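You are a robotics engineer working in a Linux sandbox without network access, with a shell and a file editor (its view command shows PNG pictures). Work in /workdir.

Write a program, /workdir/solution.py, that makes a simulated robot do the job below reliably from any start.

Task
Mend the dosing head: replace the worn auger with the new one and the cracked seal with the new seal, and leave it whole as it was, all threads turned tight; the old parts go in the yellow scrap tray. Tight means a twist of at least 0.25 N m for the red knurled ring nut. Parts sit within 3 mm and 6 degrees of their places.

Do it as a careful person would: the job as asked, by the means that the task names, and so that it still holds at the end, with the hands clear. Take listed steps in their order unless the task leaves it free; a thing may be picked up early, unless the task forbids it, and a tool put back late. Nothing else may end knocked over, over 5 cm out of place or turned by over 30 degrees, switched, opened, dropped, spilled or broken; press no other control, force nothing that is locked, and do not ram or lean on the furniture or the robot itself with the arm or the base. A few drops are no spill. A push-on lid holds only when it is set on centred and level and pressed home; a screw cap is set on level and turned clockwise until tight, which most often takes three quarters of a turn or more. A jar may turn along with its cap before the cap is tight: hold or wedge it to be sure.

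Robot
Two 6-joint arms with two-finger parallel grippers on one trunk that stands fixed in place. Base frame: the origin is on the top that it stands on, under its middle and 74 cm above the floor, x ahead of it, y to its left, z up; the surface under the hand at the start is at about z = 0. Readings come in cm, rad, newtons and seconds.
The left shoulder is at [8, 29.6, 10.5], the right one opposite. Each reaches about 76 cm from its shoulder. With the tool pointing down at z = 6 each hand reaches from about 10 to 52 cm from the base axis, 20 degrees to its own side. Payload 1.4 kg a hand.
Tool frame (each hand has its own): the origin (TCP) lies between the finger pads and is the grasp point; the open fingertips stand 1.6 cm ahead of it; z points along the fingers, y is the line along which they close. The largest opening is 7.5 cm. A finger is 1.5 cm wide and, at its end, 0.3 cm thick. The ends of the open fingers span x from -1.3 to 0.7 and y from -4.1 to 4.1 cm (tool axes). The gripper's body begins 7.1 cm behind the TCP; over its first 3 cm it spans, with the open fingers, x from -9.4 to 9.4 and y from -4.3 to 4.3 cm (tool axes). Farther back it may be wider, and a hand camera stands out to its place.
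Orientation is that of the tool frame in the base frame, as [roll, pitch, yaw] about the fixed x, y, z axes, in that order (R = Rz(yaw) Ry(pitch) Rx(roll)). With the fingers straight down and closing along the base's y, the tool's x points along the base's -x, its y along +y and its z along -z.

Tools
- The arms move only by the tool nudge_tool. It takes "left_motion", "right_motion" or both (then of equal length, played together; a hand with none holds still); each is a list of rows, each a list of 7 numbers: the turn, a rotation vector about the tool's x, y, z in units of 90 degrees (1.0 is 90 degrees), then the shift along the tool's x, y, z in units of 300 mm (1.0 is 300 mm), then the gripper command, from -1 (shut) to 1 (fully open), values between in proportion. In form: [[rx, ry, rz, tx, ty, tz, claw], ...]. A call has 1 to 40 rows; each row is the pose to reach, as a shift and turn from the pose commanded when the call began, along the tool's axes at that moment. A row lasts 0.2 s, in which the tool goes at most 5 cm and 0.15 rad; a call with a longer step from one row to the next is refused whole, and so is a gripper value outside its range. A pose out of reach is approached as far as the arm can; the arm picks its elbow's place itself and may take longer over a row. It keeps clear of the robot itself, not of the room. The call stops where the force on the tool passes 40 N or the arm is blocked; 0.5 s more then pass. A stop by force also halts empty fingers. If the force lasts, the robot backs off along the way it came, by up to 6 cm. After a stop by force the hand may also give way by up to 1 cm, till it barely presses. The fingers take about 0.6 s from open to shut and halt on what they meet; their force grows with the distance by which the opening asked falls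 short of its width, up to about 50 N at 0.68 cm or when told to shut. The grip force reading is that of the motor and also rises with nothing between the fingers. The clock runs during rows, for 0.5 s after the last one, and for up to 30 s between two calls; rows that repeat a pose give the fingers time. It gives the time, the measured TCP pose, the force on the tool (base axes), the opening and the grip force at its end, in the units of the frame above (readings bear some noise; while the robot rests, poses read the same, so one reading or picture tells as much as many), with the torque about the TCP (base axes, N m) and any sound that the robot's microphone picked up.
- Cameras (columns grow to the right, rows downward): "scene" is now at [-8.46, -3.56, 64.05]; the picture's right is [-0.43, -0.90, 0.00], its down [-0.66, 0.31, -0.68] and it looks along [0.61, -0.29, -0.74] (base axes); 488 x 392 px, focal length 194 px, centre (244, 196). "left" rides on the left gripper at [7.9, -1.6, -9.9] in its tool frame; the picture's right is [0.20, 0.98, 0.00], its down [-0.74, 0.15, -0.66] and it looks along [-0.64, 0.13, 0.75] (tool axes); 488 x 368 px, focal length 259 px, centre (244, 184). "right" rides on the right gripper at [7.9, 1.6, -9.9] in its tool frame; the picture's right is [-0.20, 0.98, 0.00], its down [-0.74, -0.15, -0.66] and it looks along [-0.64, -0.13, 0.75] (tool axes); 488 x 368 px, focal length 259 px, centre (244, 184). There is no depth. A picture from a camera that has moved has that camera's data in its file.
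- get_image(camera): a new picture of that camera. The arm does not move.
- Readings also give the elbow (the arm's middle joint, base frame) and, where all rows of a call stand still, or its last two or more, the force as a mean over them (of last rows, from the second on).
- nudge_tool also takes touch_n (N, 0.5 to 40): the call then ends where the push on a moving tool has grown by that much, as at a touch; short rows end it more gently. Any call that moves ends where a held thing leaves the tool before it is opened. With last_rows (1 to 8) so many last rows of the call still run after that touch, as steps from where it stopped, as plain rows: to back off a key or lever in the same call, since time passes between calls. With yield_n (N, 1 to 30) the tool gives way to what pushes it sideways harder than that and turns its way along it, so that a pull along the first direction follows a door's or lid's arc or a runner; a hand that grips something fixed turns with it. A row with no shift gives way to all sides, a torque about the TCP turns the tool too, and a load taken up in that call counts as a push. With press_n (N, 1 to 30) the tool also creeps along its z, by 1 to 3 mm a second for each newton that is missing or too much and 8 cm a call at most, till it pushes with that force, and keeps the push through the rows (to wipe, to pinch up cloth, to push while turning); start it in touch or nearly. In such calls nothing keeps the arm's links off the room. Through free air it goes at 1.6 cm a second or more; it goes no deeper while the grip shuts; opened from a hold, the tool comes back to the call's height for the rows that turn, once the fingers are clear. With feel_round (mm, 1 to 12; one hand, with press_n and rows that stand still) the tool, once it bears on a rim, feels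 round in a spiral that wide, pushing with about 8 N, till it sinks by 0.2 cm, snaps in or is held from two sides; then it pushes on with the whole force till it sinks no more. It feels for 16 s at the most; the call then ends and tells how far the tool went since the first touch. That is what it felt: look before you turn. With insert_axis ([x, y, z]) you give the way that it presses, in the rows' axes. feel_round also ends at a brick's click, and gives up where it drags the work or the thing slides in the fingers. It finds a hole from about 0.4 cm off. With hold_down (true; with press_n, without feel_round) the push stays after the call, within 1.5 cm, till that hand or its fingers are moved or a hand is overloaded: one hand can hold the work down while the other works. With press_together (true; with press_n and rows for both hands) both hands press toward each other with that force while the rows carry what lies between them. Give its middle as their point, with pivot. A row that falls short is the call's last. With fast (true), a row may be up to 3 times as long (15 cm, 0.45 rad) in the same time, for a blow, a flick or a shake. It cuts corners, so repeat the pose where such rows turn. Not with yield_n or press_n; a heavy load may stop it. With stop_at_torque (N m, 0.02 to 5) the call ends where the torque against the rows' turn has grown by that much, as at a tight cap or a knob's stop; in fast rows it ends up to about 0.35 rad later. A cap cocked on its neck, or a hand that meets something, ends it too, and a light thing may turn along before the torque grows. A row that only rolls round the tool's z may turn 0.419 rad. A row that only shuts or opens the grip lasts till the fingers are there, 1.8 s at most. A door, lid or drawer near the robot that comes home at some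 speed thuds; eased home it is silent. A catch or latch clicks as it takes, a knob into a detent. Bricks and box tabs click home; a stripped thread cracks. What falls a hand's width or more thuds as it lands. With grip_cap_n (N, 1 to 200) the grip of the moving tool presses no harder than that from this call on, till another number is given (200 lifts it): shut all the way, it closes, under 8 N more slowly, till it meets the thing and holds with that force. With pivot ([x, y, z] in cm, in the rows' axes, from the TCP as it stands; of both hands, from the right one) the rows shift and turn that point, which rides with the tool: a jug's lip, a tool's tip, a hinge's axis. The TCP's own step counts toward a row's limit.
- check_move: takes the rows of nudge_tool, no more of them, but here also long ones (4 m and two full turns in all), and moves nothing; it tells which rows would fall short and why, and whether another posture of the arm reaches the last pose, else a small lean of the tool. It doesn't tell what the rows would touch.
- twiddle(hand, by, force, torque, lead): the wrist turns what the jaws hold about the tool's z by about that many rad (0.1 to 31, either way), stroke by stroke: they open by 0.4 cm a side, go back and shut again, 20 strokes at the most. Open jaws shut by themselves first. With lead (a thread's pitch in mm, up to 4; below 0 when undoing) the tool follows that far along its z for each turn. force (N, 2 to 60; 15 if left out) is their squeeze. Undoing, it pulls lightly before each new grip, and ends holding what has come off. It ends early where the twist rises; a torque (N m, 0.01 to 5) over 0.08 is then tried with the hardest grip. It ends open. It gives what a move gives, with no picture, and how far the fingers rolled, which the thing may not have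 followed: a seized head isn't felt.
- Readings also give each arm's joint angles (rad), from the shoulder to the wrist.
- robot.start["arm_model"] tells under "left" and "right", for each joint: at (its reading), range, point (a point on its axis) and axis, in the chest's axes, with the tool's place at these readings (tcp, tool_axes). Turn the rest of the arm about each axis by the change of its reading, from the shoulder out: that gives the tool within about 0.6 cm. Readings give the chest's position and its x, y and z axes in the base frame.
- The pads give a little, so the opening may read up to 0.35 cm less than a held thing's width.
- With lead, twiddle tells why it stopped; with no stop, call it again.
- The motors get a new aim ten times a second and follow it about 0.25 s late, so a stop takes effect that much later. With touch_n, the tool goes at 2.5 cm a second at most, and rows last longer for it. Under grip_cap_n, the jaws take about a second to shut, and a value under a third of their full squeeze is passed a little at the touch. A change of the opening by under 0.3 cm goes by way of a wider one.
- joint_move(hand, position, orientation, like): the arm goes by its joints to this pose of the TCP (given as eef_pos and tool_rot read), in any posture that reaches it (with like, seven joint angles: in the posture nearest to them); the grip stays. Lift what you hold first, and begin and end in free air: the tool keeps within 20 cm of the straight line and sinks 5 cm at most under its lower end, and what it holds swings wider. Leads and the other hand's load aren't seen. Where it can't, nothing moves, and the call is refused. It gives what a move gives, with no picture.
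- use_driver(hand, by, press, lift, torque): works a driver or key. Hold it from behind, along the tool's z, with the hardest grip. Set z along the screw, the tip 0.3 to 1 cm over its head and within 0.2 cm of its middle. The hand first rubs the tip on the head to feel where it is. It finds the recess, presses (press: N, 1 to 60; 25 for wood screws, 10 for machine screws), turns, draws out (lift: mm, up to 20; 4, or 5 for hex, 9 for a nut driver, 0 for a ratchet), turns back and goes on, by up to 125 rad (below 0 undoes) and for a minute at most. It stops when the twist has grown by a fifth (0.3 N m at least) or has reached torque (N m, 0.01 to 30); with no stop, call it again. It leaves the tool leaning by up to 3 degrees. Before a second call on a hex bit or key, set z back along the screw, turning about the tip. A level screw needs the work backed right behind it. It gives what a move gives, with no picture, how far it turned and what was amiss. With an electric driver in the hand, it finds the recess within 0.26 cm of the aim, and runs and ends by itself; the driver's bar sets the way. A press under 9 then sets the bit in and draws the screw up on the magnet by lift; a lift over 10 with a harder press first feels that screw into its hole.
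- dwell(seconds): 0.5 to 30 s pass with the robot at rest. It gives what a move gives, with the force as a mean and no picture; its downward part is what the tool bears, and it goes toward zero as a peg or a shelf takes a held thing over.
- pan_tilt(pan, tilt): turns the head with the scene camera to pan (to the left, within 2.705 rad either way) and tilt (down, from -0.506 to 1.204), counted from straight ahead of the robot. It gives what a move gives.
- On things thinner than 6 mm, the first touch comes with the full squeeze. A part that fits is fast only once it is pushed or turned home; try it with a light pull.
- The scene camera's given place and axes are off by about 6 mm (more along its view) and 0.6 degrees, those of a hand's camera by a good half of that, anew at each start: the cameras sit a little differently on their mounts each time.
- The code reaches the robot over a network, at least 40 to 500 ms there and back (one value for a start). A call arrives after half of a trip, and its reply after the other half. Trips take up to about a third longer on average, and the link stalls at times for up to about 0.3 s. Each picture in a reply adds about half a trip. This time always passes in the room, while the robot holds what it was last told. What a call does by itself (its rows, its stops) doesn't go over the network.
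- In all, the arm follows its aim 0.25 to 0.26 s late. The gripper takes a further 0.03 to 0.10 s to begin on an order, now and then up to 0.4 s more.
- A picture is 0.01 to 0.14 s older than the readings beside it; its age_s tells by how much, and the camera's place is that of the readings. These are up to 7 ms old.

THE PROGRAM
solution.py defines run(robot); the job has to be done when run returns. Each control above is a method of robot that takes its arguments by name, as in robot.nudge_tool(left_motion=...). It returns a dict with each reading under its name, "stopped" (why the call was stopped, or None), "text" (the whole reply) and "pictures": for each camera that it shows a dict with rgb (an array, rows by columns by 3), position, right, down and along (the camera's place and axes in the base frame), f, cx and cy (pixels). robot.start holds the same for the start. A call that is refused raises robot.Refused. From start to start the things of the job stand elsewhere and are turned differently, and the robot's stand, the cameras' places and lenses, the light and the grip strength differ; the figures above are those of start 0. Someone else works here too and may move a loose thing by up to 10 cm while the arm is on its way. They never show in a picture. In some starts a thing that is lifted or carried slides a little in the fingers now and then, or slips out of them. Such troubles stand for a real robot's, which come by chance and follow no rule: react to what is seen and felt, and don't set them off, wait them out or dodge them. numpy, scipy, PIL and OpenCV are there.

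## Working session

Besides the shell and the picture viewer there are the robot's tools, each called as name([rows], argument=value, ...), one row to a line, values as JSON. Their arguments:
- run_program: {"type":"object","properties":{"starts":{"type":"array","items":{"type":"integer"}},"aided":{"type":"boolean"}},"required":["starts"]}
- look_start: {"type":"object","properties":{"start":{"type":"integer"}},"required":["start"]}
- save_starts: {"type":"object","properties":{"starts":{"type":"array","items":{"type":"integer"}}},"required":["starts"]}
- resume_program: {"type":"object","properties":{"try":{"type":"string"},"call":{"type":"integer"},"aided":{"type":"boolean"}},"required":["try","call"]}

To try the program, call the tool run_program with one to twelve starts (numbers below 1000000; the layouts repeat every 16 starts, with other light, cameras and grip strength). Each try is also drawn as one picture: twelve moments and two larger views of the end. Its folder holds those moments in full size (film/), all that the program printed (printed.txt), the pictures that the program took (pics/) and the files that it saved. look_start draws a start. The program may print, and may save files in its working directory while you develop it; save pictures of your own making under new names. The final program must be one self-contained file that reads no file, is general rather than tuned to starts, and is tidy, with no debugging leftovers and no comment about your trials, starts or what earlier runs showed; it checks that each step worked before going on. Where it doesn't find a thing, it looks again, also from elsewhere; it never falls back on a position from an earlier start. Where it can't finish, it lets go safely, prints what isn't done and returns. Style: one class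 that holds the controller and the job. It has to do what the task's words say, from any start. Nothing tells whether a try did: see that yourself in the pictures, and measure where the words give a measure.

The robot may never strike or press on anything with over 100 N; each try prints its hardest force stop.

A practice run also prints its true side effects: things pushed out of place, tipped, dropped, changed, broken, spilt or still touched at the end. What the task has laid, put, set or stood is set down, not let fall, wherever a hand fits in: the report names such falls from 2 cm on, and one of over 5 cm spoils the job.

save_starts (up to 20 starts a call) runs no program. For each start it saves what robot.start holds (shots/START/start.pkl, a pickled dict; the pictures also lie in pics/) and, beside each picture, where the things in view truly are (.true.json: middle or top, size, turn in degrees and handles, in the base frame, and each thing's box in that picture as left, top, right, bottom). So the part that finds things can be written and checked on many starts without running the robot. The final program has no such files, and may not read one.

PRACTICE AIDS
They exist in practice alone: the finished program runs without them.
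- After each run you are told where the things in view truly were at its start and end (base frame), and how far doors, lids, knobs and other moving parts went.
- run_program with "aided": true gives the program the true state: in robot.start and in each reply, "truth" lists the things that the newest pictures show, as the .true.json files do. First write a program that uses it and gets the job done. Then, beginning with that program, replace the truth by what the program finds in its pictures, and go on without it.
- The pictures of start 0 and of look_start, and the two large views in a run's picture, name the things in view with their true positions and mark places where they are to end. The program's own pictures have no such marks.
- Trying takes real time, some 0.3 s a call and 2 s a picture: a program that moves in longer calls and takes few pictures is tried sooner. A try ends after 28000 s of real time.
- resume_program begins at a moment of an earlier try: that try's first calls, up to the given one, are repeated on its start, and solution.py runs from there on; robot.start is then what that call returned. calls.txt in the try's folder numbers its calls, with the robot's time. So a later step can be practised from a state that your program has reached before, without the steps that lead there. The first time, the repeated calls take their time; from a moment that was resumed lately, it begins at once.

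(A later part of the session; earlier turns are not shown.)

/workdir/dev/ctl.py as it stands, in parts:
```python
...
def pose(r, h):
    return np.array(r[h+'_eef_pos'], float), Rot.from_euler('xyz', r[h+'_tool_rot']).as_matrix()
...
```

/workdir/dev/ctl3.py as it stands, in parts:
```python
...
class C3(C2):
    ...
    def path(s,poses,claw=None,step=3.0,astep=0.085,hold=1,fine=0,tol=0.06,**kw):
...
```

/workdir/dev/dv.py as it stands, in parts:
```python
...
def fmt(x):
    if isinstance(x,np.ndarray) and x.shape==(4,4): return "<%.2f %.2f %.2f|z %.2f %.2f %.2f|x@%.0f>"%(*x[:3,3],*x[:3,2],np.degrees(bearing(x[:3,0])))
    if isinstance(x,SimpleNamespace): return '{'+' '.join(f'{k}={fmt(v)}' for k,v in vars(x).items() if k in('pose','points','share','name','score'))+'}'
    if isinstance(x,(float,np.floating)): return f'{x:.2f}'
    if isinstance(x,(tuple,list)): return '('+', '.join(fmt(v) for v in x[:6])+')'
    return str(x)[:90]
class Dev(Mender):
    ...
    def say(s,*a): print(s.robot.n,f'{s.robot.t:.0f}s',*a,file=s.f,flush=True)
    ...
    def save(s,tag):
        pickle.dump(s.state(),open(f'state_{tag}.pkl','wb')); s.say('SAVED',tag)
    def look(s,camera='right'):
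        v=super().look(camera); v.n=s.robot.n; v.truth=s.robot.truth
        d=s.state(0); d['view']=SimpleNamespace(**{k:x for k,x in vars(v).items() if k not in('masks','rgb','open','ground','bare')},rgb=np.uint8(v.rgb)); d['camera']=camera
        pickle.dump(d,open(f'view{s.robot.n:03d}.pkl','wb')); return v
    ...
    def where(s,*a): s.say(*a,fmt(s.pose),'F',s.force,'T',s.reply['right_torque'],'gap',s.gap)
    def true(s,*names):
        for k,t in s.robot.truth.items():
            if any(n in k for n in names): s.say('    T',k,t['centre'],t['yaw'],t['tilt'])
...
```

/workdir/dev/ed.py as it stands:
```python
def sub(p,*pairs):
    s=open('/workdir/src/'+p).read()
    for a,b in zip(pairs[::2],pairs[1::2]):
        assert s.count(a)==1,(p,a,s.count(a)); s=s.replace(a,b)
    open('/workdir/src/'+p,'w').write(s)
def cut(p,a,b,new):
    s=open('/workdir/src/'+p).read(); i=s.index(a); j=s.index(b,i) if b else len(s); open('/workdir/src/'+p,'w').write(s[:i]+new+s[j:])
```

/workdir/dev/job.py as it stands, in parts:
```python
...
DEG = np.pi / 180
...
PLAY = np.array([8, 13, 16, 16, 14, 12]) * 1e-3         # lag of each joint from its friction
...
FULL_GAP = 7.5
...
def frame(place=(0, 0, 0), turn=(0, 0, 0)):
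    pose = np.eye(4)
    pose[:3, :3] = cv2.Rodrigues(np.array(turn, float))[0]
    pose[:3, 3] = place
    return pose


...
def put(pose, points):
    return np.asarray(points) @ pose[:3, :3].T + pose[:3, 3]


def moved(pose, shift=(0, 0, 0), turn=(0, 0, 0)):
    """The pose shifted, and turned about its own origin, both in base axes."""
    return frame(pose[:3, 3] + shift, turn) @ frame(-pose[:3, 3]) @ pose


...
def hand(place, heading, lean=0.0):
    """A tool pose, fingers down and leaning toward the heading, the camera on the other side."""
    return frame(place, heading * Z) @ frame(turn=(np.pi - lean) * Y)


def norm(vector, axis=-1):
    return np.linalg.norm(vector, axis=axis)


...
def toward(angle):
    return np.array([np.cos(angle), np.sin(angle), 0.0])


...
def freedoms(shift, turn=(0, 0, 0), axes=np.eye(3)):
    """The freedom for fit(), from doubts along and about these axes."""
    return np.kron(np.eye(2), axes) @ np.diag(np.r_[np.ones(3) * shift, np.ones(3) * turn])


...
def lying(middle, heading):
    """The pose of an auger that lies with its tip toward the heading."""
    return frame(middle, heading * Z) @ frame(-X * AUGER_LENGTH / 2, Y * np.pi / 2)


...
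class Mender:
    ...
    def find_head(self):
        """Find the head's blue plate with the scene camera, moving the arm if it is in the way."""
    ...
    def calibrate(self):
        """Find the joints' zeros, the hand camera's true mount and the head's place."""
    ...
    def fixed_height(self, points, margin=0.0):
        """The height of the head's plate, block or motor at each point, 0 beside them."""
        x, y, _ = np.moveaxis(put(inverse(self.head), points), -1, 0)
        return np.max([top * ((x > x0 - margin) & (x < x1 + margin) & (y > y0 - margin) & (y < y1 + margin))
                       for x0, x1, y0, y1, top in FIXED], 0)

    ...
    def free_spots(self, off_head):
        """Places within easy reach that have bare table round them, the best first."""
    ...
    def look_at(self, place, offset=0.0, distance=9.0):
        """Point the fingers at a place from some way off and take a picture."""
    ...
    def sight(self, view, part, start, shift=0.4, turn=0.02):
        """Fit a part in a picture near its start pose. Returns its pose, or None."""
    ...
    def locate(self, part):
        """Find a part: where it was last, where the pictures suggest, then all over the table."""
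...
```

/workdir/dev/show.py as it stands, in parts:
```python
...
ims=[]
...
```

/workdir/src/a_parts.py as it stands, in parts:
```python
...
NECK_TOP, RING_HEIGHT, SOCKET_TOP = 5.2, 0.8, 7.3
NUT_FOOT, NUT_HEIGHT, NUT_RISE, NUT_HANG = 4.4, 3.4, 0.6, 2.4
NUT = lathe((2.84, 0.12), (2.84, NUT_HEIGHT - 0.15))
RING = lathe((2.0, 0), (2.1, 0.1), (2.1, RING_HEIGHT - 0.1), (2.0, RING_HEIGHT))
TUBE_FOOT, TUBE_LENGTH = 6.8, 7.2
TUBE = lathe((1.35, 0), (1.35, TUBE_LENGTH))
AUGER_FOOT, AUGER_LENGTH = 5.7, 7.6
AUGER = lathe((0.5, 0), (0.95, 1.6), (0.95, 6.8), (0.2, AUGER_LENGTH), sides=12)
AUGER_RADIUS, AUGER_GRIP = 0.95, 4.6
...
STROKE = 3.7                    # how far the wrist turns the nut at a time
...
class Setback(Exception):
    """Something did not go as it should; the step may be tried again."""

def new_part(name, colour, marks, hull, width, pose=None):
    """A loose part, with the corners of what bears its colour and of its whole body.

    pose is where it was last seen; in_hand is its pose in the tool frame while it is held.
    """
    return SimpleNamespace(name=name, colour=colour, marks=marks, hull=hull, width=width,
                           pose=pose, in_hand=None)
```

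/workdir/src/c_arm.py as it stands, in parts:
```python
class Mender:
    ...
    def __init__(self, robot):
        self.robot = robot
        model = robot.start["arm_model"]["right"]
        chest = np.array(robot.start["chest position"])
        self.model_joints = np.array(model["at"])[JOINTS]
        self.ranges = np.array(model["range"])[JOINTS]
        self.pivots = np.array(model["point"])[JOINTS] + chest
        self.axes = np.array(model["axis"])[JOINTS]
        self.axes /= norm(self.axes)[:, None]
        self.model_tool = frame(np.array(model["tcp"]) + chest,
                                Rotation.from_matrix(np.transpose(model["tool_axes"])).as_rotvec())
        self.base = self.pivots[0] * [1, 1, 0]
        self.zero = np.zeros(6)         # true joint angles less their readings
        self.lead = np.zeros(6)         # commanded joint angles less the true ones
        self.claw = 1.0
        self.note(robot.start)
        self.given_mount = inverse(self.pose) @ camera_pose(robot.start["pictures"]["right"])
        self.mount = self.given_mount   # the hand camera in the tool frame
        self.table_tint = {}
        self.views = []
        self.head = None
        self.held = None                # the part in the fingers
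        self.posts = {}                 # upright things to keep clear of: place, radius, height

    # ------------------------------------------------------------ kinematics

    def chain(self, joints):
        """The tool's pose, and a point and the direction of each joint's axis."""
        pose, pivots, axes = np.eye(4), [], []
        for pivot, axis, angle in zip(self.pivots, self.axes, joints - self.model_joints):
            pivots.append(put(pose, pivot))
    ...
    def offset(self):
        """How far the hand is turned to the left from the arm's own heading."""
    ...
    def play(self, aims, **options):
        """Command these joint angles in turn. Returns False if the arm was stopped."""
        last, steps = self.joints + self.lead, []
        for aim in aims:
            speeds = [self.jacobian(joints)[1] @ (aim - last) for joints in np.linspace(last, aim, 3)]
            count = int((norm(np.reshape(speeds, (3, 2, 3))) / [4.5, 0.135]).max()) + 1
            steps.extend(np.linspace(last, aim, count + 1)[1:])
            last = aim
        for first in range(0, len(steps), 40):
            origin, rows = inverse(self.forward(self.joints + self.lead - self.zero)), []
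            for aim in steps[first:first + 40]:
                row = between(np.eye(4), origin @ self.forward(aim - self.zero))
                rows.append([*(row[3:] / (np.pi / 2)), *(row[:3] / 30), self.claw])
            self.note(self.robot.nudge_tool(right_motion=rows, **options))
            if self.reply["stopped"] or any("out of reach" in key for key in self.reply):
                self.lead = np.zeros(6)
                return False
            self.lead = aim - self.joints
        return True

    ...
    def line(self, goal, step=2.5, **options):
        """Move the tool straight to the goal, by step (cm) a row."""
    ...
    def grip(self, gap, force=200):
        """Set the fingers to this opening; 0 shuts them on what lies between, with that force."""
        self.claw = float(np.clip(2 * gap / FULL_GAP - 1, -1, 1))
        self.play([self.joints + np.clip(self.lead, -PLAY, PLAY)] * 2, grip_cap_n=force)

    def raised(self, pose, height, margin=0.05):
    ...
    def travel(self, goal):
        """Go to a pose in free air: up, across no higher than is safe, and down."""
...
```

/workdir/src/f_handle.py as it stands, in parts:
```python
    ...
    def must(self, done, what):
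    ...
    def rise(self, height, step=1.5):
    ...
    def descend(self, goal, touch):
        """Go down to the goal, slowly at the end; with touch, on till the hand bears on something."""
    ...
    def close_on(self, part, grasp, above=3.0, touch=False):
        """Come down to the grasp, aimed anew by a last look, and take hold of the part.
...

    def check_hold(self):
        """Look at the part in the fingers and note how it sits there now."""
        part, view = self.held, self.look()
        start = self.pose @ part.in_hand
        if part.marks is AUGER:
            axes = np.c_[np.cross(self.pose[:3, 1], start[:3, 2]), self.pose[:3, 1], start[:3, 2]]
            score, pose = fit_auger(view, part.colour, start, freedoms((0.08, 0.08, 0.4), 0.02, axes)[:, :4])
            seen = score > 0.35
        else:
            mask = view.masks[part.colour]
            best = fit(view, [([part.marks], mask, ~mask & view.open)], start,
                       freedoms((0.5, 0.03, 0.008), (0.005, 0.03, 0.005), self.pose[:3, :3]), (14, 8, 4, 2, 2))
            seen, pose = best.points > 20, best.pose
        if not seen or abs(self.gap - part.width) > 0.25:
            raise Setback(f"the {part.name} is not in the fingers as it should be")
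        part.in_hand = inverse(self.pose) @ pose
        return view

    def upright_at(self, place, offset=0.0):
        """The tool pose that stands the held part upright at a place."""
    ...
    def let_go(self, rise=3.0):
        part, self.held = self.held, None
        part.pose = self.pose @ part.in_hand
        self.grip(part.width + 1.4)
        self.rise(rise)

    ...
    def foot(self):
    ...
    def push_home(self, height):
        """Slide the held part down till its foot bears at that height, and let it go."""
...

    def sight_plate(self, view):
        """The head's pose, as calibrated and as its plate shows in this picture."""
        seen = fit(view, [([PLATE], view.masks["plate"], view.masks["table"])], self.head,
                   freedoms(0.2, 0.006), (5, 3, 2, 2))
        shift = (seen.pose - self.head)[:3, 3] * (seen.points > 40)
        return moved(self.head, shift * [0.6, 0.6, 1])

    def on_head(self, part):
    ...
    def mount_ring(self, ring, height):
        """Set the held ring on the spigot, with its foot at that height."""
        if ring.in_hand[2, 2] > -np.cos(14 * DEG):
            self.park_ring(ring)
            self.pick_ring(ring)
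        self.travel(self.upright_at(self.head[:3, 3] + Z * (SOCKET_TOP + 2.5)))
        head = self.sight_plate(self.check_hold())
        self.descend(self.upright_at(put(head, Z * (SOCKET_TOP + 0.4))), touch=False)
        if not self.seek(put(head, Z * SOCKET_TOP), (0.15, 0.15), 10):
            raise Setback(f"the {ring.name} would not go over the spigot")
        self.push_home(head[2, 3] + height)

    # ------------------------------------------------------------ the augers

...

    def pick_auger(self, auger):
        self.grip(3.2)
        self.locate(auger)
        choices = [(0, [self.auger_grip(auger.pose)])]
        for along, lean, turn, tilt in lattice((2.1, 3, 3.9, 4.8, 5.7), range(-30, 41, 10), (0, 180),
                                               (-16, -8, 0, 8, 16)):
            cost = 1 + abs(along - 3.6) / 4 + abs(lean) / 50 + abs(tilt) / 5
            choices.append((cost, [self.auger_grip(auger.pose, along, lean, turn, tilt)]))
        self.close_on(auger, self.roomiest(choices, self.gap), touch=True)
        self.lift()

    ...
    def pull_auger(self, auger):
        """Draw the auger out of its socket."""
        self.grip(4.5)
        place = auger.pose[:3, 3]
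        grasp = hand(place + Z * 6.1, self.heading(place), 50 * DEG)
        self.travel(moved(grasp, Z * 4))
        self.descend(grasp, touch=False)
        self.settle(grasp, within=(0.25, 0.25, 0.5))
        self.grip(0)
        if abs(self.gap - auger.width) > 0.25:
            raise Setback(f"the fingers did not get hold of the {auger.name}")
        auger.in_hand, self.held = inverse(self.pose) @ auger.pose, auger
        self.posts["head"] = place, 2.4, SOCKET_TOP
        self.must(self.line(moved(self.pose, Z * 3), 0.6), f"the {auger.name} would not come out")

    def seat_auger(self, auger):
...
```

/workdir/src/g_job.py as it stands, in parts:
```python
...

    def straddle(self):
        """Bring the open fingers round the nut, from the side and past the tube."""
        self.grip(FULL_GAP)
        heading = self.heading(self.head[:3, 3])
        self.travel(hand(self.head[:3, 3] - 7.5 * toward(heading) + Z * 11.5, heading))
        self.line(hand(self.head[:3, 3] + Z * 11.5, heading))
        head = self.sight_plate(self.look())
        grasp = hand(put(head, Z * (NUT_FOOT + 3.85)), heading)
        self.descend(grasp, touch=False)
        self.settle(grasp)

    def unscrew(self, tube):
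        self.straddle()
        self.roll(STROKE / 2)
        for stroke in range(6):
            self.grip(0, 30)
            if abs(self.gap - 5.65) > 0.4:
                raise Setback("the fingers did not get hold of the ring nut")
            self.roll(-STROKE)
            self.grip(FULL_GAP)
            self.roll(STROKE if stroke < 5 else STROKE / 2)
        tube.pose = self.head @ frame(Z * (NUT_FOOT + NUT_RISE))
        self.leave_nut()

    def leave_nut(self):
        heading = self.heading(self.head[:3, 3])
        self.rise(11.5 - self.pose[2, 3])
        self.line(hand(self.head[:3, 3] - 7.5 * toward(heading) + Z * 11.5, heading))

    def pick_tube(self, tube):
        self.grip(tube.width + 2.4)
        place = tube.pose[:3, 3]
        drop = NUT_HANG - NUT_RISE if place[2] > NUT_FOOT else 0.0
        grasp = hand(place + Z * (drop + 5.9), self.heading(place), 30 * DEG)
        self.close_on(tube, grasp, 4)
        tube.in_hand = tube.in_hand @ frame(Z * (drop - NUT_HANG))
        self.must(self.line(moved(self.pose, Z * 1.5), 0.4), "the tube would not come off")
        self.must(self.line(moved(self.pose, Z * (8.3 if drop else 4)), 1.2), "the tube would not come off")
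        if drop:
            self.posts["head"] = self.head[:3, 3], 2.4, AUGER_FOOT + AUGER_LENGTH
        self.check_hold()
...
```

```bash
cd /workdir; cat runs/032_start16/dev.txt | cut -c1-200 | head -90
```

```text
167 0s head <39.84 -27.16 0.00|z 0.00 0.00 1.00|x@-45>
168 0s hold <4.09 -0.04 3.06|z -0.88 0.00 -0.48|x@180> -> <3.57 -0.05 2.78|z -0.88 0.01 -0.48|x@180>
171 344s sight_stack -> <39.84 -27.16 0.00|z 0.00 0.00 1.00|x@-45>
174 349s     T new auger [40.6, -27.4, 11.3] 127.0 1
175 350s bear [-0.07 -0.04  7.48] -> [ 0.03 -0.07  7.17] off 41 F [0.34 0.09 2.77] Tz 0.0
176 352s bear [ 0.03 -0.07  7.17] -> [-0.01 -0.09  7.09] off 48 F [-1.   2.5 -0.7] Tz -0.03
177 353s bear [-0.01 -0.09  7.09] -> [ 0.06 -0.15  7.12] off 55 F [-1.5  2.8 -0.6] Tz -0.02
178 356s bear [ 0.06 -0.15  7.12] -> [-0.02  0.1   7.14] off 34 F [ 3.2 -1.3  1.4] Tz 0.02
179 357s bear [-0.02  0.1   7.14] -> [-0.09  0.07  7.19] off 27 F [ 2.1 -0.9  2.3] Tz 0.02
184 365s     T new auger [40.7, -27.3, 11.5] 127.0 1
185 367s bear [0.04 0.06 7.61] -> [0.04 0.08 7.  ] off 41 F [0.51 0.47 2.28] Tz -0.03
186 368s bear [0.04 0.08 7.  ] -> [ 0.07 -0.11  6.79] off 48 F [ 0.2  2.5 -2.4] Tz -0.04
187 370s bear [ 0.07 -0.11  6.79] -> [0.08 0.1  5.69] off 47 F [ 0.3 -2.5  2.9] Tz 0.08
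187 370s let go <39.49 -27.61 10.16|z 0.54 0.68 -0.49|x@-130> F [ 0.3 -2.5  2.9] T [0.02, -0.03, 0.08] gap 1.81
190 373s     T new auger [40.7, -27.2, 9.5] 132.0 0
190 373s SAVED seated
196 387s grip <25.16 -45.38 6.11|z 0.39 -0.32 -0.86|x@141> F [-0.48 -0.03  2.01] T [-0.01, 0.09, 0.03] gap 2.67
199 390s hold <4.12 -0.00 7.34|z -0.49 0.00 -0.87|x@-126> -> <4.23 -0.05 7.34|z -0.45 -0.00 -0.89|x@-126>
201 396s hold <4.23 -0.05 7.34|z -0.45 -0.00 -0.89|x@-126> -> <4.20 -0.05 7.33|z -0.43 -0.00 -0.90|x@-127>
204 400s     T dosing tube [41.2, -27.2, 16.7] -50.0 5
205 405s let go <40.24 -27.12 12.76|z 0.42 0.04 -0.91|x@-175> F [ 2.1 -0.3  0.7] T [-0.02, 0.08, 0.03] gap 2.66
208 408s     T dosing tube [40.6, -27.2, 9.6] -50.0 0
208 408s SAVED tubed
212 414s sight_plate -> <39.66 -27.14 0.33|z 0.00 0.00 1.00|x@-45>
225 442s SETBACK the fingers did not get hold of the ring nut []
231 454s sight_plate -> <39.68 -27.14 0.30|z 0.00 0.00 1.00|x@-45>
247 489s SETBACK the fingers did not get hold of the ring nut []
253 502s sight_plate -> <39.68 -27.15 0.32|z 0.00 0.00 1.00|x@-45>
257 509s SETBACK the fingers did not get hold of the ring nut []
259 512s Traceback (most recent call last):
  File "solution.py", line 9, in run
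    m.go('tight',m.screw_down)
    ~~~~^^^^^^^^^^^^^^^^^^^^^^
  File "/workdir/dev/drv.py", line 22, in go
    if not s.attempt(name,step,3): raise RuntimeError('gave up: '+name)
                                   ^^^^^^^^^^^^^^^^^^^^^^^^^^^^^^^^^^^^
RuntimeError: gave up: tight
```

```bash
cd /workdir; sed -n '/^213 /,/^258 /p' runs/032_start16/moves.txt | cut -c1-260 | sed 's/nudge_tool//' | head -40
```

```text
213  417s [40.49, -26.94, 7.86] [3.135, 0.016, -3.033] F [-0.2, -1.1, 0.4] T [-0.01, 0.03, 0.03] gap 7.46 0.1 
214  419s [40.64, -27.16, 8.13] [-3.138, 0.023, -3.032] F [0.3, 0.1, 2.2] T [0.03, 0.02, 0.02] gap 7.46 0.0 
215  421s [40.53, -27.15, 8.13] [3.142, 0.019, -3.032] F [0.1, -1.1, 0.9] T [0.04, 0.04, 0.01] gap 7.46 0.0 
216  423s [40.37, -27.53, 7.0] [3.124, -0.024, -1.217] F [2.0, 0.6, 2.2] T [0.01, -0.03, -0.04] gap 7.45 0.0 
217  424s [40.87, -27.25, 6.98] [-3.14, -0.017, -1.199] F [2.0, 0.3, -0.3] T [0.06, -0.12, 0.01] gap 5.75 6.0 
218  428s [40.68, -26.81, 6.92] [3.14, 0.005, 1.402] F [2.1, 0.5, 1.7] T [-0.03, -0.05, 0.13] gap 5.74 9.0 
219  429s [40.61, -26.8, 6.88] [-3.142, 0.005, 1.4] F [0.6, 0.3, 1.9] T [-0.01, -0.02, 0.02] gap 7.5 0.1 
220  432s [40.31, -27.59, 6.99] [3.121, -0.021, -1.233] F [1.6, 0.6, 3.4] T [0.08, -0.08, -0.03] gap 7.49 0.1 
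221  433s [40.88, -27.36, 6.98] [-3.14, -0.023, -1.208] F [2.7, 1.1, 3.4] T [0.02, 0.09, -0.05] gap 5.71 14.3 
222  437s [40.63, -26.78, 6.93] [-3.141, -0.002, 1.422] F [1.4, 1.4, 1.9] T [-0.08, -0.4, 0.02] gap 5.71 10.0 
223  438s [40.66, -26.83, 6.91] [3.142, 0.0, 1.4] F [3.6, 0.1, 3.6] T [-0.01, 0.09, -0.02] gap 7.49 0.1 
224  440s [40.35, -27.55, 6.97] [3.124, -0.019, -1.217] F [0.9, -0.7, 3.2] T [0.14, -0.1, -0.03] gap 7.46 0.1 
225  442s [40.72, -27.41, 6.96] [3.136, -0.019, -1.192] F [1.9, 0.2, 2.7] T [0.0, 0.06, 0.04] gap 6.26 0.0 
226  443s [40.72, -27.38, 6.99] [3.138, -0.017, -1.194] F [2.6, 1.0, 2.5] T [-0.01, 0.04, 0.0] gap 7.52 0.3 
227  444s [40.37, -27.4, 9.46] [3.11, -0.009, -1.194] F [-0.2, -0.5, -1.3] T [0.0, -0.04, 0.0] gap 7.51 0.1 
228  445s [40.35, -27.4, 9.47] [3.11, -0.009, -1.194] F [-0.25, -0.36, -1.6] T [0.03, -0.08, -0.01] gap 7.51 0.0 
229  452s [33.48, -27.89, 10.99] [3.135, 0.03, -3.037] F [2.37, 0.37, 0.94] T [-0.05, 0.02, 0.01] gap 7.51 0.1 
230  454s [40.73, -27.25, 11.37] [-3.14, 0.04, -3.035] F [-4.3, -0.5, -0.8] T [0.02, -0.01, -0.01] gap 7.51 0.1 
232  457s [40.74, -27.1, 8.06] [-3.135, 0.02, -3.03] F [1.6, 0.0, 1.2] T [0.04, 0.05, 0.05] gap 7.51 0.1 
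233  459s [40.44, -27.12, 7.91] [-3.14, 0.012, -3.032] F [-0.8, -1.6, 2.3] T [0.06, 0.02, 0.07] gap 7.51 0.0 
234  461s [40.37, -27.61, 6.97] [3.122, -0.025, -1.231] F [1.6, 0.2, 3.2] T [0.08, -0.11, -0.04] gap 7.48 0.1 
235  462s [40.85, -27.37, 6.94] [3.14, -0.023, -1.202] F [2.7, -0.2, 2.6] T [-0.01, 0.04, 0.01] gap 5.96 0.2 
236  464s [40.69, -26.81, 6.9] [3.135, -0.002, 1.428] F [1.3, 0.9, 1.9] T [-0.07, -0.25, 0.07] gap 5.8 6.2 
237  466s [40.68, -26.88, 6.89] [3.136, 0.003, 1.407] F [2.3, 0.1, 2.5] T [-0.03, 0.01, 0.0] gap 7.47 0.0 
238  468s [40.32, -27.54, 6.98] [3.126, -0.023, -1.218] F [1.4, -1.1, 3.4] T [0.15, -0.13, 0.02] gap 7.48 0.0 
239  470s [40.87, -27.27, 6.96] [-3.134, -0.021, -1.192] F [2.2, 0.4, 2.3] T [0.04, 0.08, -0.01] gap 5.77 12.8 
240  475s [40.65, -26.85, 6.92] [3.136, 0.003, 1.417] F [2.1, 0.3, 2.0] T [-0.11, -0.19, 0.07] gap 5.81 10.9 
241  476s [40.67, -26.88, 6.91] [3.136, 0.004, 1.405] F [2.0, -0.1, 2.7] T [-0.02, -0.01, 0.0] gap 7.5 0.0 
242  479s [40.36, -27.56, 6.98] [3.128, -0.019, -1.223] F [1.8, -0.9, 3.6] T [0.09, -0.13, -0.02] gap 7.49 0.2 
243  480s [40.88, -27.32, 6.96] [-3.137, -0.021, -1.195] F [1.9, 0.5, 2.6] T [0.04, 0.05, 0.02] gap 5.76 6.1 
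244  483s [40.67, -26.79, 6.91] [3.133, -0.005, 1.436] F [2.3, 0.8, 2.7] T [-0.06, -0.2, 0.1] gap 5.8 6.4 
245  484s [40.69, -26.82, 6.9] [3.134, -0.005, 1.416] F [1.9, 0.6, 3.1] T [0.0, 0.04, -0.05] gap 7.49 0.1 
246  487s [40.24, -27.61, 6.96] [3.128, -0.019, -1.209] F [1.7, 0.1, 4.2] T [0.1, -0.06, -0.04] gap 7.49 0.0 
247  489s [40.76, -27.38, 6.98] [-3.135, -0.019, -1.185] F [1.8, -0.4, 2.4] T [-0.03, 0.05, -0.03] gap 6.08 0.1 
248  490s [40.89, -27.45, 7.02] [-3.129, -0.024, -1.185] F [0.38, 0.0, 0.41] T [-0.03, 0.03, 0.02] gap 7.48 0.2 
249  492s [40.73, -27.29, 9.43] [3.135, -0.011, -1.185] F [-0.6, -0.4, -1.6] T [-0.04, -0.04, 0.01] gap 7.48 0.2 
250  493s [40.71, -27.29, 9.45] [3.135, -0.011, -1.185] F [-0.14, -0.24, -1.67] T [-0.02, -0.03, 0.04] gap 7.48 0.1 
251  500s [33.44, -27.82, 11.05] [3.133, 0.024, -3.033] F [2.4, 0.38, 0.58] T [0.01, 0.04, 0.01] gap 7.48 0.1 
252  502s [40.61, -27.16, 11.38] [-3.14, 0.033, -3.034] F [-3.5, -0.2, -0.4] T [0.01, 0.0, 0.05] gap 7.48 0.0 
254  504s [40.66, -27.15, 8.1] [-3.136, 0.021, -3.032] F [0.4, -0.3, 1.2] T [0.04, 0.02, 0.05] gap 7.48 0.0 
```

```bash
cd /workdir/dev; ls ../runs/032_start16/*.pkl | xargs -n1 basename | tr '\n' ' '; python show.py 032_start16 3 1.0 171,190,199,201,204,208; sed -n '/^20 /,/^30 /p' ../runs/029_start23/moves.txt | cut -c1-150 | sed 's/nudge_tool//'
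```

```text
state_seated.pkl state_tubed.pkl view168.pkl view171.pkl view174.pkl view184.pkl view190.pkl view193.pkl view199.pkl view201.pkl view204.pkl view208.pkl view212.pkl view231.pkl view253.pkl view260.pkl 20  36s [33.69, -20.4, 8.06] [-3.122, -0.007, -2.807] F [-0.8, 0.1, 0.5] T [-0.01, 0.05, -0.03] gap 7.49 0.1 
21  39s [33.44, -20.44, 8.11] [-3.121, -0.016, -2.805] F [0.4, -0.8, 1.1] T [0.0, 0.04, 0.02] gap 7.49 0.2 
22  40s [33.12, -20.23, 7.47] [-3.103, 0.03, 1.679] F [2.4, 0.2, 0.7] T [0.02, -0.07, 0.03] gap 7.49 0.1 
23  42s [33.62, -20.13, 7.45] [-3.122, 0.03, 1.66] F [-1.1, 0.9, -0.3] T [0.07, -0.51, -0.12] gap 5.71 26.9 
24  44s [33.82, -20.42, 7.68] [3.117, -0.031, -0.971] F [0.2, -1.2, 2.0] T [0.39, -0.37, -0.07] gap 5.71 26.1 
25  46s [33.62, -20.5, 7.77] [3.108, -0.028, -0.951] F [1.2, 0.8, 0.3] T [-0.02, 0.02, 0.02] gap 7.48 0.1 
26  49s [33.18, -20.1, 7.5] [-3.109, 0.028, 1.681] F [1.7, 0.2, 1.3] T [0.05, 0.05, 0.03] gap 7.48 0.1 
27  50s [33.63, -20.05, 7.53] [-3.126, 0.026, 1.66] F [0.5, -0.1, 0.5] T [0.01, -0.38, -0.1] gap 5.76 27.7 
28  53s [33.86, -20.5, 7.73] [3.121, -0.03, -0.974] F [0.5, -1.1, 2.5] T [0.37, -0.39, -0.06] gap 5.76 27.3 
29  54s [33.72, -20.51, 7.68] [3.11, -0.029, -0.944] F [1.4, -0.4, 1.3] T [-0.02, 0.01, 0.02] gap 7.51 0.1 
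30  57s [33.11, -20.23, 7.51] [-3.107, 0.028, 1.677] F [2.3, 1.0, 1.3] T [0.01, 0.02, 0.03] gap 7.51 0.1 
```

View /workdir/pics/z.png

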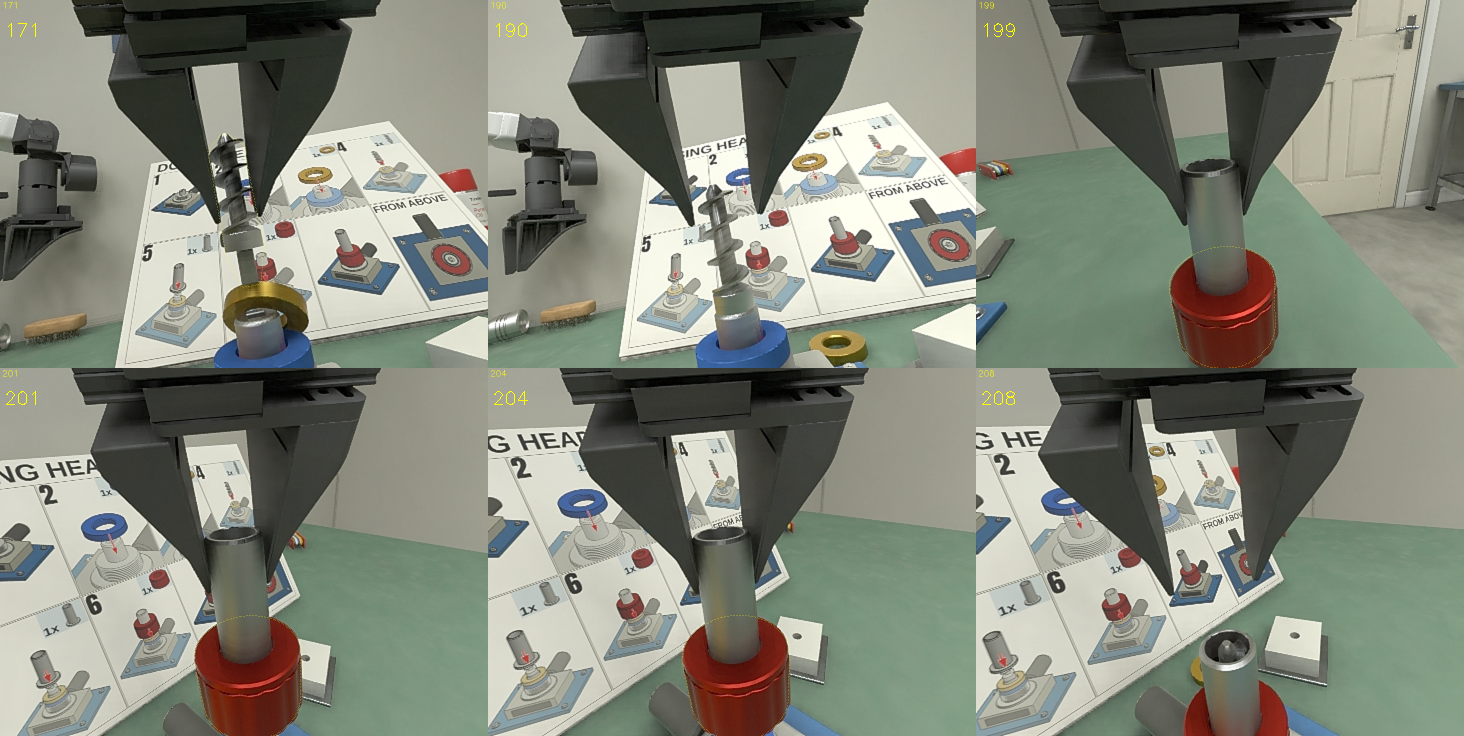

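```bash
cd /workdir; cat > /tmp/e.py <<'E'
import sys; sys.path.insert(0,'/workdir/dev')
from ed import *
sub('f_handle.py','freedoms((0.5, 0.03, 0.008), (0.005, 0.03, 0.005), self.pose[:3, :3])','freedoms((0.5, 0.03, 0.01), 0.003, self.pose[:3, :3])',
'''        self.push_home(head[2, 3] + height)
''','''        self.push_home(head[2, 3] + height)
        self.check_place(ring, moved(head, Z * height))
''',
'''    def sight_plate(self, view):''','''    def check_place(self, part, pose):
        """Look whether the part that was let go is where it belongs."""
        seen = self.sight(self.look(), part, pose, (0.3, 0.3, 0.2), 0.005)
        if seen is None or norm((seen - pose)[:3, 3]) > 0.6:
            raise Setback(f"the {part.name} is not seated")
        part.pose = pose

    def sight_plate(self, view):''',
'''        part, self.held = self.held, None
        part.pose''','''        self.must(self.has_hold(), f"the {self.held.name} has left the fingers")
        part, self.held = self.held, None
        part.pose''',
'''        if not seen or abs(self.gap - part.width) > 0.25:''','''        if not (seen and self.has_hold()):''',
'''    def check_hold(self):''','''    def has_hold(self):
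        return abs(self.gap - self.held.width) < 0.25

    def draw_off(self, height):
        """Pull the held part straight up off the head; if it sticks, leave it there."""
        start = self.pose
        if not (self.line(moved(start, Z * 2), 0.4, within=1.3) and self.line(moved(start, Z * height), 1.2)):
            name = self.held.name
            if self.has_hold():
                self.line(start, 0.6)
                self.let_go()
            raise Setback(f"the {name} would not come off")

    def check_hold(self):''',
'''        self.posts["head"] = place, 2.4, SOCKET_TOP
        self.must(self.line(moved(self.pose, Z * 3), 0.6), f"the {auger.name} would not come out")
''','''        self.draw_off(3)
        self.posts["head"] = place, 2.4, SOCKET_TOP
''',
'''    def pick_auger(self, auger):
''','''    def pick_auger(self, auger):
        if self.on_head(auger):
            return self.pull_auger(auger)
''')
sub('c_arm.py','''        self.play([self.joints + np.clip(self.lead, -PLAY, PLAY)] * 2, grip_cap_n=force)
''','''        rows = 2 if force > 20 else 6
        self.play([self.joints + np.clip(self.lead, -PLAY, PLAY)] * rows, grip_cap_n=force)
''')
cut('g_job.py','    def straddle(self)','','''    def straddle(self):
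        """Bring the open fingers round the nut, from the side and past the tube."""
        self.grip(FULL_GAP)
        heading = self.heading(self.head[:3, 3])
        self.travel(hand(self.head[:3, 3] - 7.5 * toward(heading) + Z * 11.5, heading))
        self.line(hand(self.head[:3, 3] + Z * 11.5, heading))
        head = self.sight_plate(self.look())
        grasp = hand(put(head, Z * (NUT_FOOT + 3.6)), heading)
        self.descend(grasp, touch=False)
        self.settle(grasp)
        self.play([self.joints])

    def grip_nut(self, force):
        self.grip(0, force)
        if abs(self.gap - NUT_WIDTH) > 0.4:
            self.leave_nut()
            raise Setback("the fingers did not get hold of the ring nut")

    def leave_nut(self):
        self.grip(FULL_GAP)
        self.roll(self.offset())
        heading = self.heading(self.head[:3, 3])
        self.rise(11.5 - self.pose[2, 3])
        self.line(hand(self.head[:3, 3] - 7.5 * toward(heading) + Z * 11.5, heading))

    def unscrew(self):
        self.straddle()
        for _ in range(6):
            self.grip(FULL_GAP)
            self.roll(self.offset() + STROKE / 2)
            self.grip_nut(30)
            self.roll(-STROKE)
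        self.leave_nut()

    def screw_down(self):
        """Run the nut down with a light grip that may slip, then tighten it slowly with a firm one."""
        self.straddle()
        twist = 0.0
        for _ in range(12):
            self.roll(self.offset() - STROKE / 2)
            self.grip_nut(10)
            if not self.roll(STROKE, stop_at_torque=0.15):
                self.grip(FULL_GAP)
                self.roll(self.offset())
                self.grip_nut(200)
                if not self.roll(0.7, 0.02, stop_at_torque=0.4):
                    twist = self.reply["right_torque"][2]
            self.grip(FULL_GAP)
            if twist:
                break
        self.leave_nut()
        print("twist", twist)

    def pick_tube(self, tube):
        """Take the tube, with the nut hanging from its flange."""
        mounted = self.on_head(tube)
        if mounted:
            self.unscrew()
            tube.pose = self.head @ frame(Z * (NUT_FOOT + NUT_RISE))
        self.grip(tube.width + 2.4)
        if not mounted:
            self.locate(tube)
        place, drop = tube.pose[:3, 3], (NUT_HANG - NUT_RISE) * mounted
        self.close_on(tube, hand(place + Z * (drop + 5.9), self.heading(place), 30 * DEG), 4)
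        tube.in_hand = tube.in_hand @ frame(Z * (drop - NUT_HANG))
        self.draw_off(9.8 if mounted else 5.5)
        self.posts["head"] = self.head[:3, 3], 2.4, AUGER_FOOT + AUGER_LENGTH
        self.check_hold()

    def park_tube(self, tube):
        """Stand the tube where it is not in the way of the hand at the head."""
        behind = self.head[:3, 3] - 10 * toward(self.heading(self.head[:3, 3]))
        spot = min(self.free_spots(15), key=lambda spot: norm(spot - behind) < 13)
        goal = self.upright_at(spot)
        self.travel(moved(goal, Z * 2))
        self.line(moved(goal, Z * (1 - NUT_HANG)), 0.6)
        self.descend(moved(goal, -Z * NUT_HANG), touch=True)
        self.let_go(5)
        tube.pose = frame(spot)
        self.posts[tube.name] = spot, 3.0, TUBE_LENGTH

    def mount_tube(self, tube):
        """Lower the held tube over the auger, till it stands on the brass ring."""
        goal = self.upright_at(put(self.head, Z * (TUBE_FOOT - NUT_HANG)))
        above = moved(goal, Z * (AUGER_FOOT + AUGER_LENGTH + 0.4 - TUBE_FOOT))
        self.travel(moved(above, Z * NUT_HANG))
        self.descend(above, touch=False)
        self.settle(above, put(tube.in_hand, Z * NUT_HANG))
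        self.line(moved(goal, -0.4 * Z), 0.4, free=False, touch_n=9)
        if (self.pose - goal)[2, 3] > 0.55:
            self.line(above, 1.2)
            raise Setback("the tube would not go down over the auger")
        self.let_go(4)
        tube.pose = self.head @ frame(Z * (NUT_FOOT + NUT_RISE))
        self.posts["head"] = self.head[:3, 3], 3.2, TUBE_FOOT + TUBE_LENGTH

    # ------------------------------------------------------------ the job

    def survey(self):
        self.find_head()
        self.calibrate()
        for part, height in ((self.tube, NUT_FOOT), (self.worn, AUGER_FOOT),
                             (self.brass, NECK_TOP + RING_HEIGHT), (self.cracked, NECK_TOP)):
            part.pose = self.head @ frame(Z * height)

    def carry(self, part, pick, place, *details):
        """A step that picks a part, unless it is in the fingers already, and places it."""
        def step():
            if self.held is part:
                self.check_hold()
            else:
                pick(part)
            place(part, *details)
        return step

    def steps(self):
        return [
            ("find the dosing head", self.survey),
            ("take off the ring nut and the tube", self.carry(self.tube, self.pick_tube, self.park_tube)),
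            ("scrap the worn auger", self.carry(self.worn, self.pick_auger, self.scrap)),
            ("take off the brass ring", self.carry(self.brass, self.pick_ring, self.park_ring)),
            ("scrap the cracked seal", self.carry(self.cracked, self.pick_ring, self.scrap)),
            ("fit the new seal", self.carry(self.seal, self.pick_ring, self.mount_ring, NECK_TOP)),
            ("put the brass ring back",
             self.carry(self.brass, self.pick_ring, self.mount_ring, NECK_TOP + RING_HEIGHT)),
            ("fit the new auger", self.carry(self.auger, self.pick_auger, self.seat_auger)),
            ("put the tube and the ring nut back", self.carry(self.tube, self.pick_tube, self.mount_tube)),
            ("turn the ring nut tight", self.screw_down),
        ]

    def recover(self):
        """After a setback: note a part that is gone from the fingers, and get into free air."""
        part = self.held
        if part and not self.has_hold():
            place = put(self.pose @ part.in_hand, Z * part.hull[:, 2].max() / 2) * [1, 1, 0]
            place += Z * self.fixed_height(place)
            part.pose = lying(place + Z * AUGER_RADIUS, 0) if part.marks is AUGER else frame(place)
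            self.held = None
        if not self.held:
            self.grip(self.gap + 1.4)
        self.rise(3)

    def attempt(self, name, step, tries=6):
        for _ in range(tries):
            try:
                step()
                return True
            except (Setback, self.robot.Refused) as trouble:
                print(f"Trying to {name}: {trouble}")
                self.recover()
        return False
''')
sub('a_parts.py','NUT_FOOT, NUT_HEIGHT, NUT_RISE, NUT_HANG = 4.4, 3.4, 0.6, 2.4','NUT_FOOT, NUT_HEIGHT, NUT_WIDTH = 4.4, 3.4, 5.65\nNUT_RISE, NUT_HANG = 0.6, 2.4   # how far the nut rises when undone, and hangs below the tube')
sub('c_arm.py','''        self.posts = {}                 # upright things to keep clear of: place, radius, height
''','''        self.posts = {}                 # upright things to keep clear of: place, radius, height
        self.tube = new_part("tube", "red", NUT, np.vstack([NUT, TUBE + Z * NUT_HANG]), 2.65)
        self.worn = new_part("worn auger", "rust", AUGER, AUGER, 1.8)
        self.auger = new_part("new auger", "steel", AUGER, AUGER, 1.8)
        self.brass = new_part("brass ring", "yellow", RING, RING, 4.04)
        self.cracked = new_part("cracked seal", "tan", RING, RING, 4.04)
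        self.seal = new_part("new seal", "blue", RING, RING, 4.04)
''')
sub('a_parts.py','def new_part(name, colour, marks, hull, width, pose=None):','def new_part(name, colour, marks, hull, width):','pose=pose, in_hand','pose=None, in_hand')
E
python /tmp/e.py; sh dev/build.sh
cat > dev/drv.py <<'E'
import sys, traceback
from dv import *
class D(Dev):
    TRACE=('sight_plate','sight_stack','roomiest')
    PEEK=False
    def grip(s,gap,force=200):
        super().grip(gap,force)
        if gap==0 and force==200: s.where('grip')
    def roll(s,angle,*a,**k):
        o=s.offset(); r=super().roll(angle,*a,**k)
        if k: s.say('roll %.2f of %.2f'%(o-s.offset(),angle),'z %.2f'%s.pose[2,3],'T',s.reply['right_torque'],s.gap,(s.reply['stopped'] or '')[:90]); s.look(); s.true('nut')
        return r
    def bear(s,poses,*a):
        b=s.foot(); super().bear(poses,*a); h=s.head[:3,3]
        s.say('bear',b-h,'->',s.foot()-h,'off %.0f'%(s.offset()/DEG),'F',s.force)
    def settle(s,goal,*a,**k):
        super().settle(goal,*a,**k)
        if s.held and s.PEEK: s.look(); s.true(s.held.name[:6])
    def check_hold(s):
        a=s.held.in_hand; v=super().check_hold(); s.say('hold',fmt(a),'->',fmt(s.held.in_hand)); return v
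    def let_go(s,*a):
        s.where('let go'); n=s.held.name; super().let_go(*a); s.look(); s.true(n[:6])
    def recover(s):
        s.say('SETBACK',sys.exc_info()[1],[f.name for f in traceback.extract_tb(sys.exc_info()[2])][2:]); super().recover()
    def relink(m):
        for p in (m.worn,m.auger): p.marks=p.hull=AUGER
        return m
    def go(s,first=0,last=99,tries=4):
        try:
            for i,(name,step) in enumerate(s.steps()):
                if first<=i<last:
                    if not s.attempt(name,step,tries): print('GAVE UP',name); s.look('scene'); return
                    if i==0: s.say('head',fmt(s.head))
                    if i==7: s.look_at(s.head[:3,3]+Z*11.5)
                    s.save(str(i+1))
        except Exception:
            t=traceback.format_exc(); s.say(t[-900:]); print(t[-300:]); s.look()
E
cat > solution.py <<'E'
import sys; sys.path.insert(0, '/workdir/dev')
from drv import *
def run(robot):
    m=D(robot); m.PEEK=True; m.go()
E
```

```text
(no output)
```

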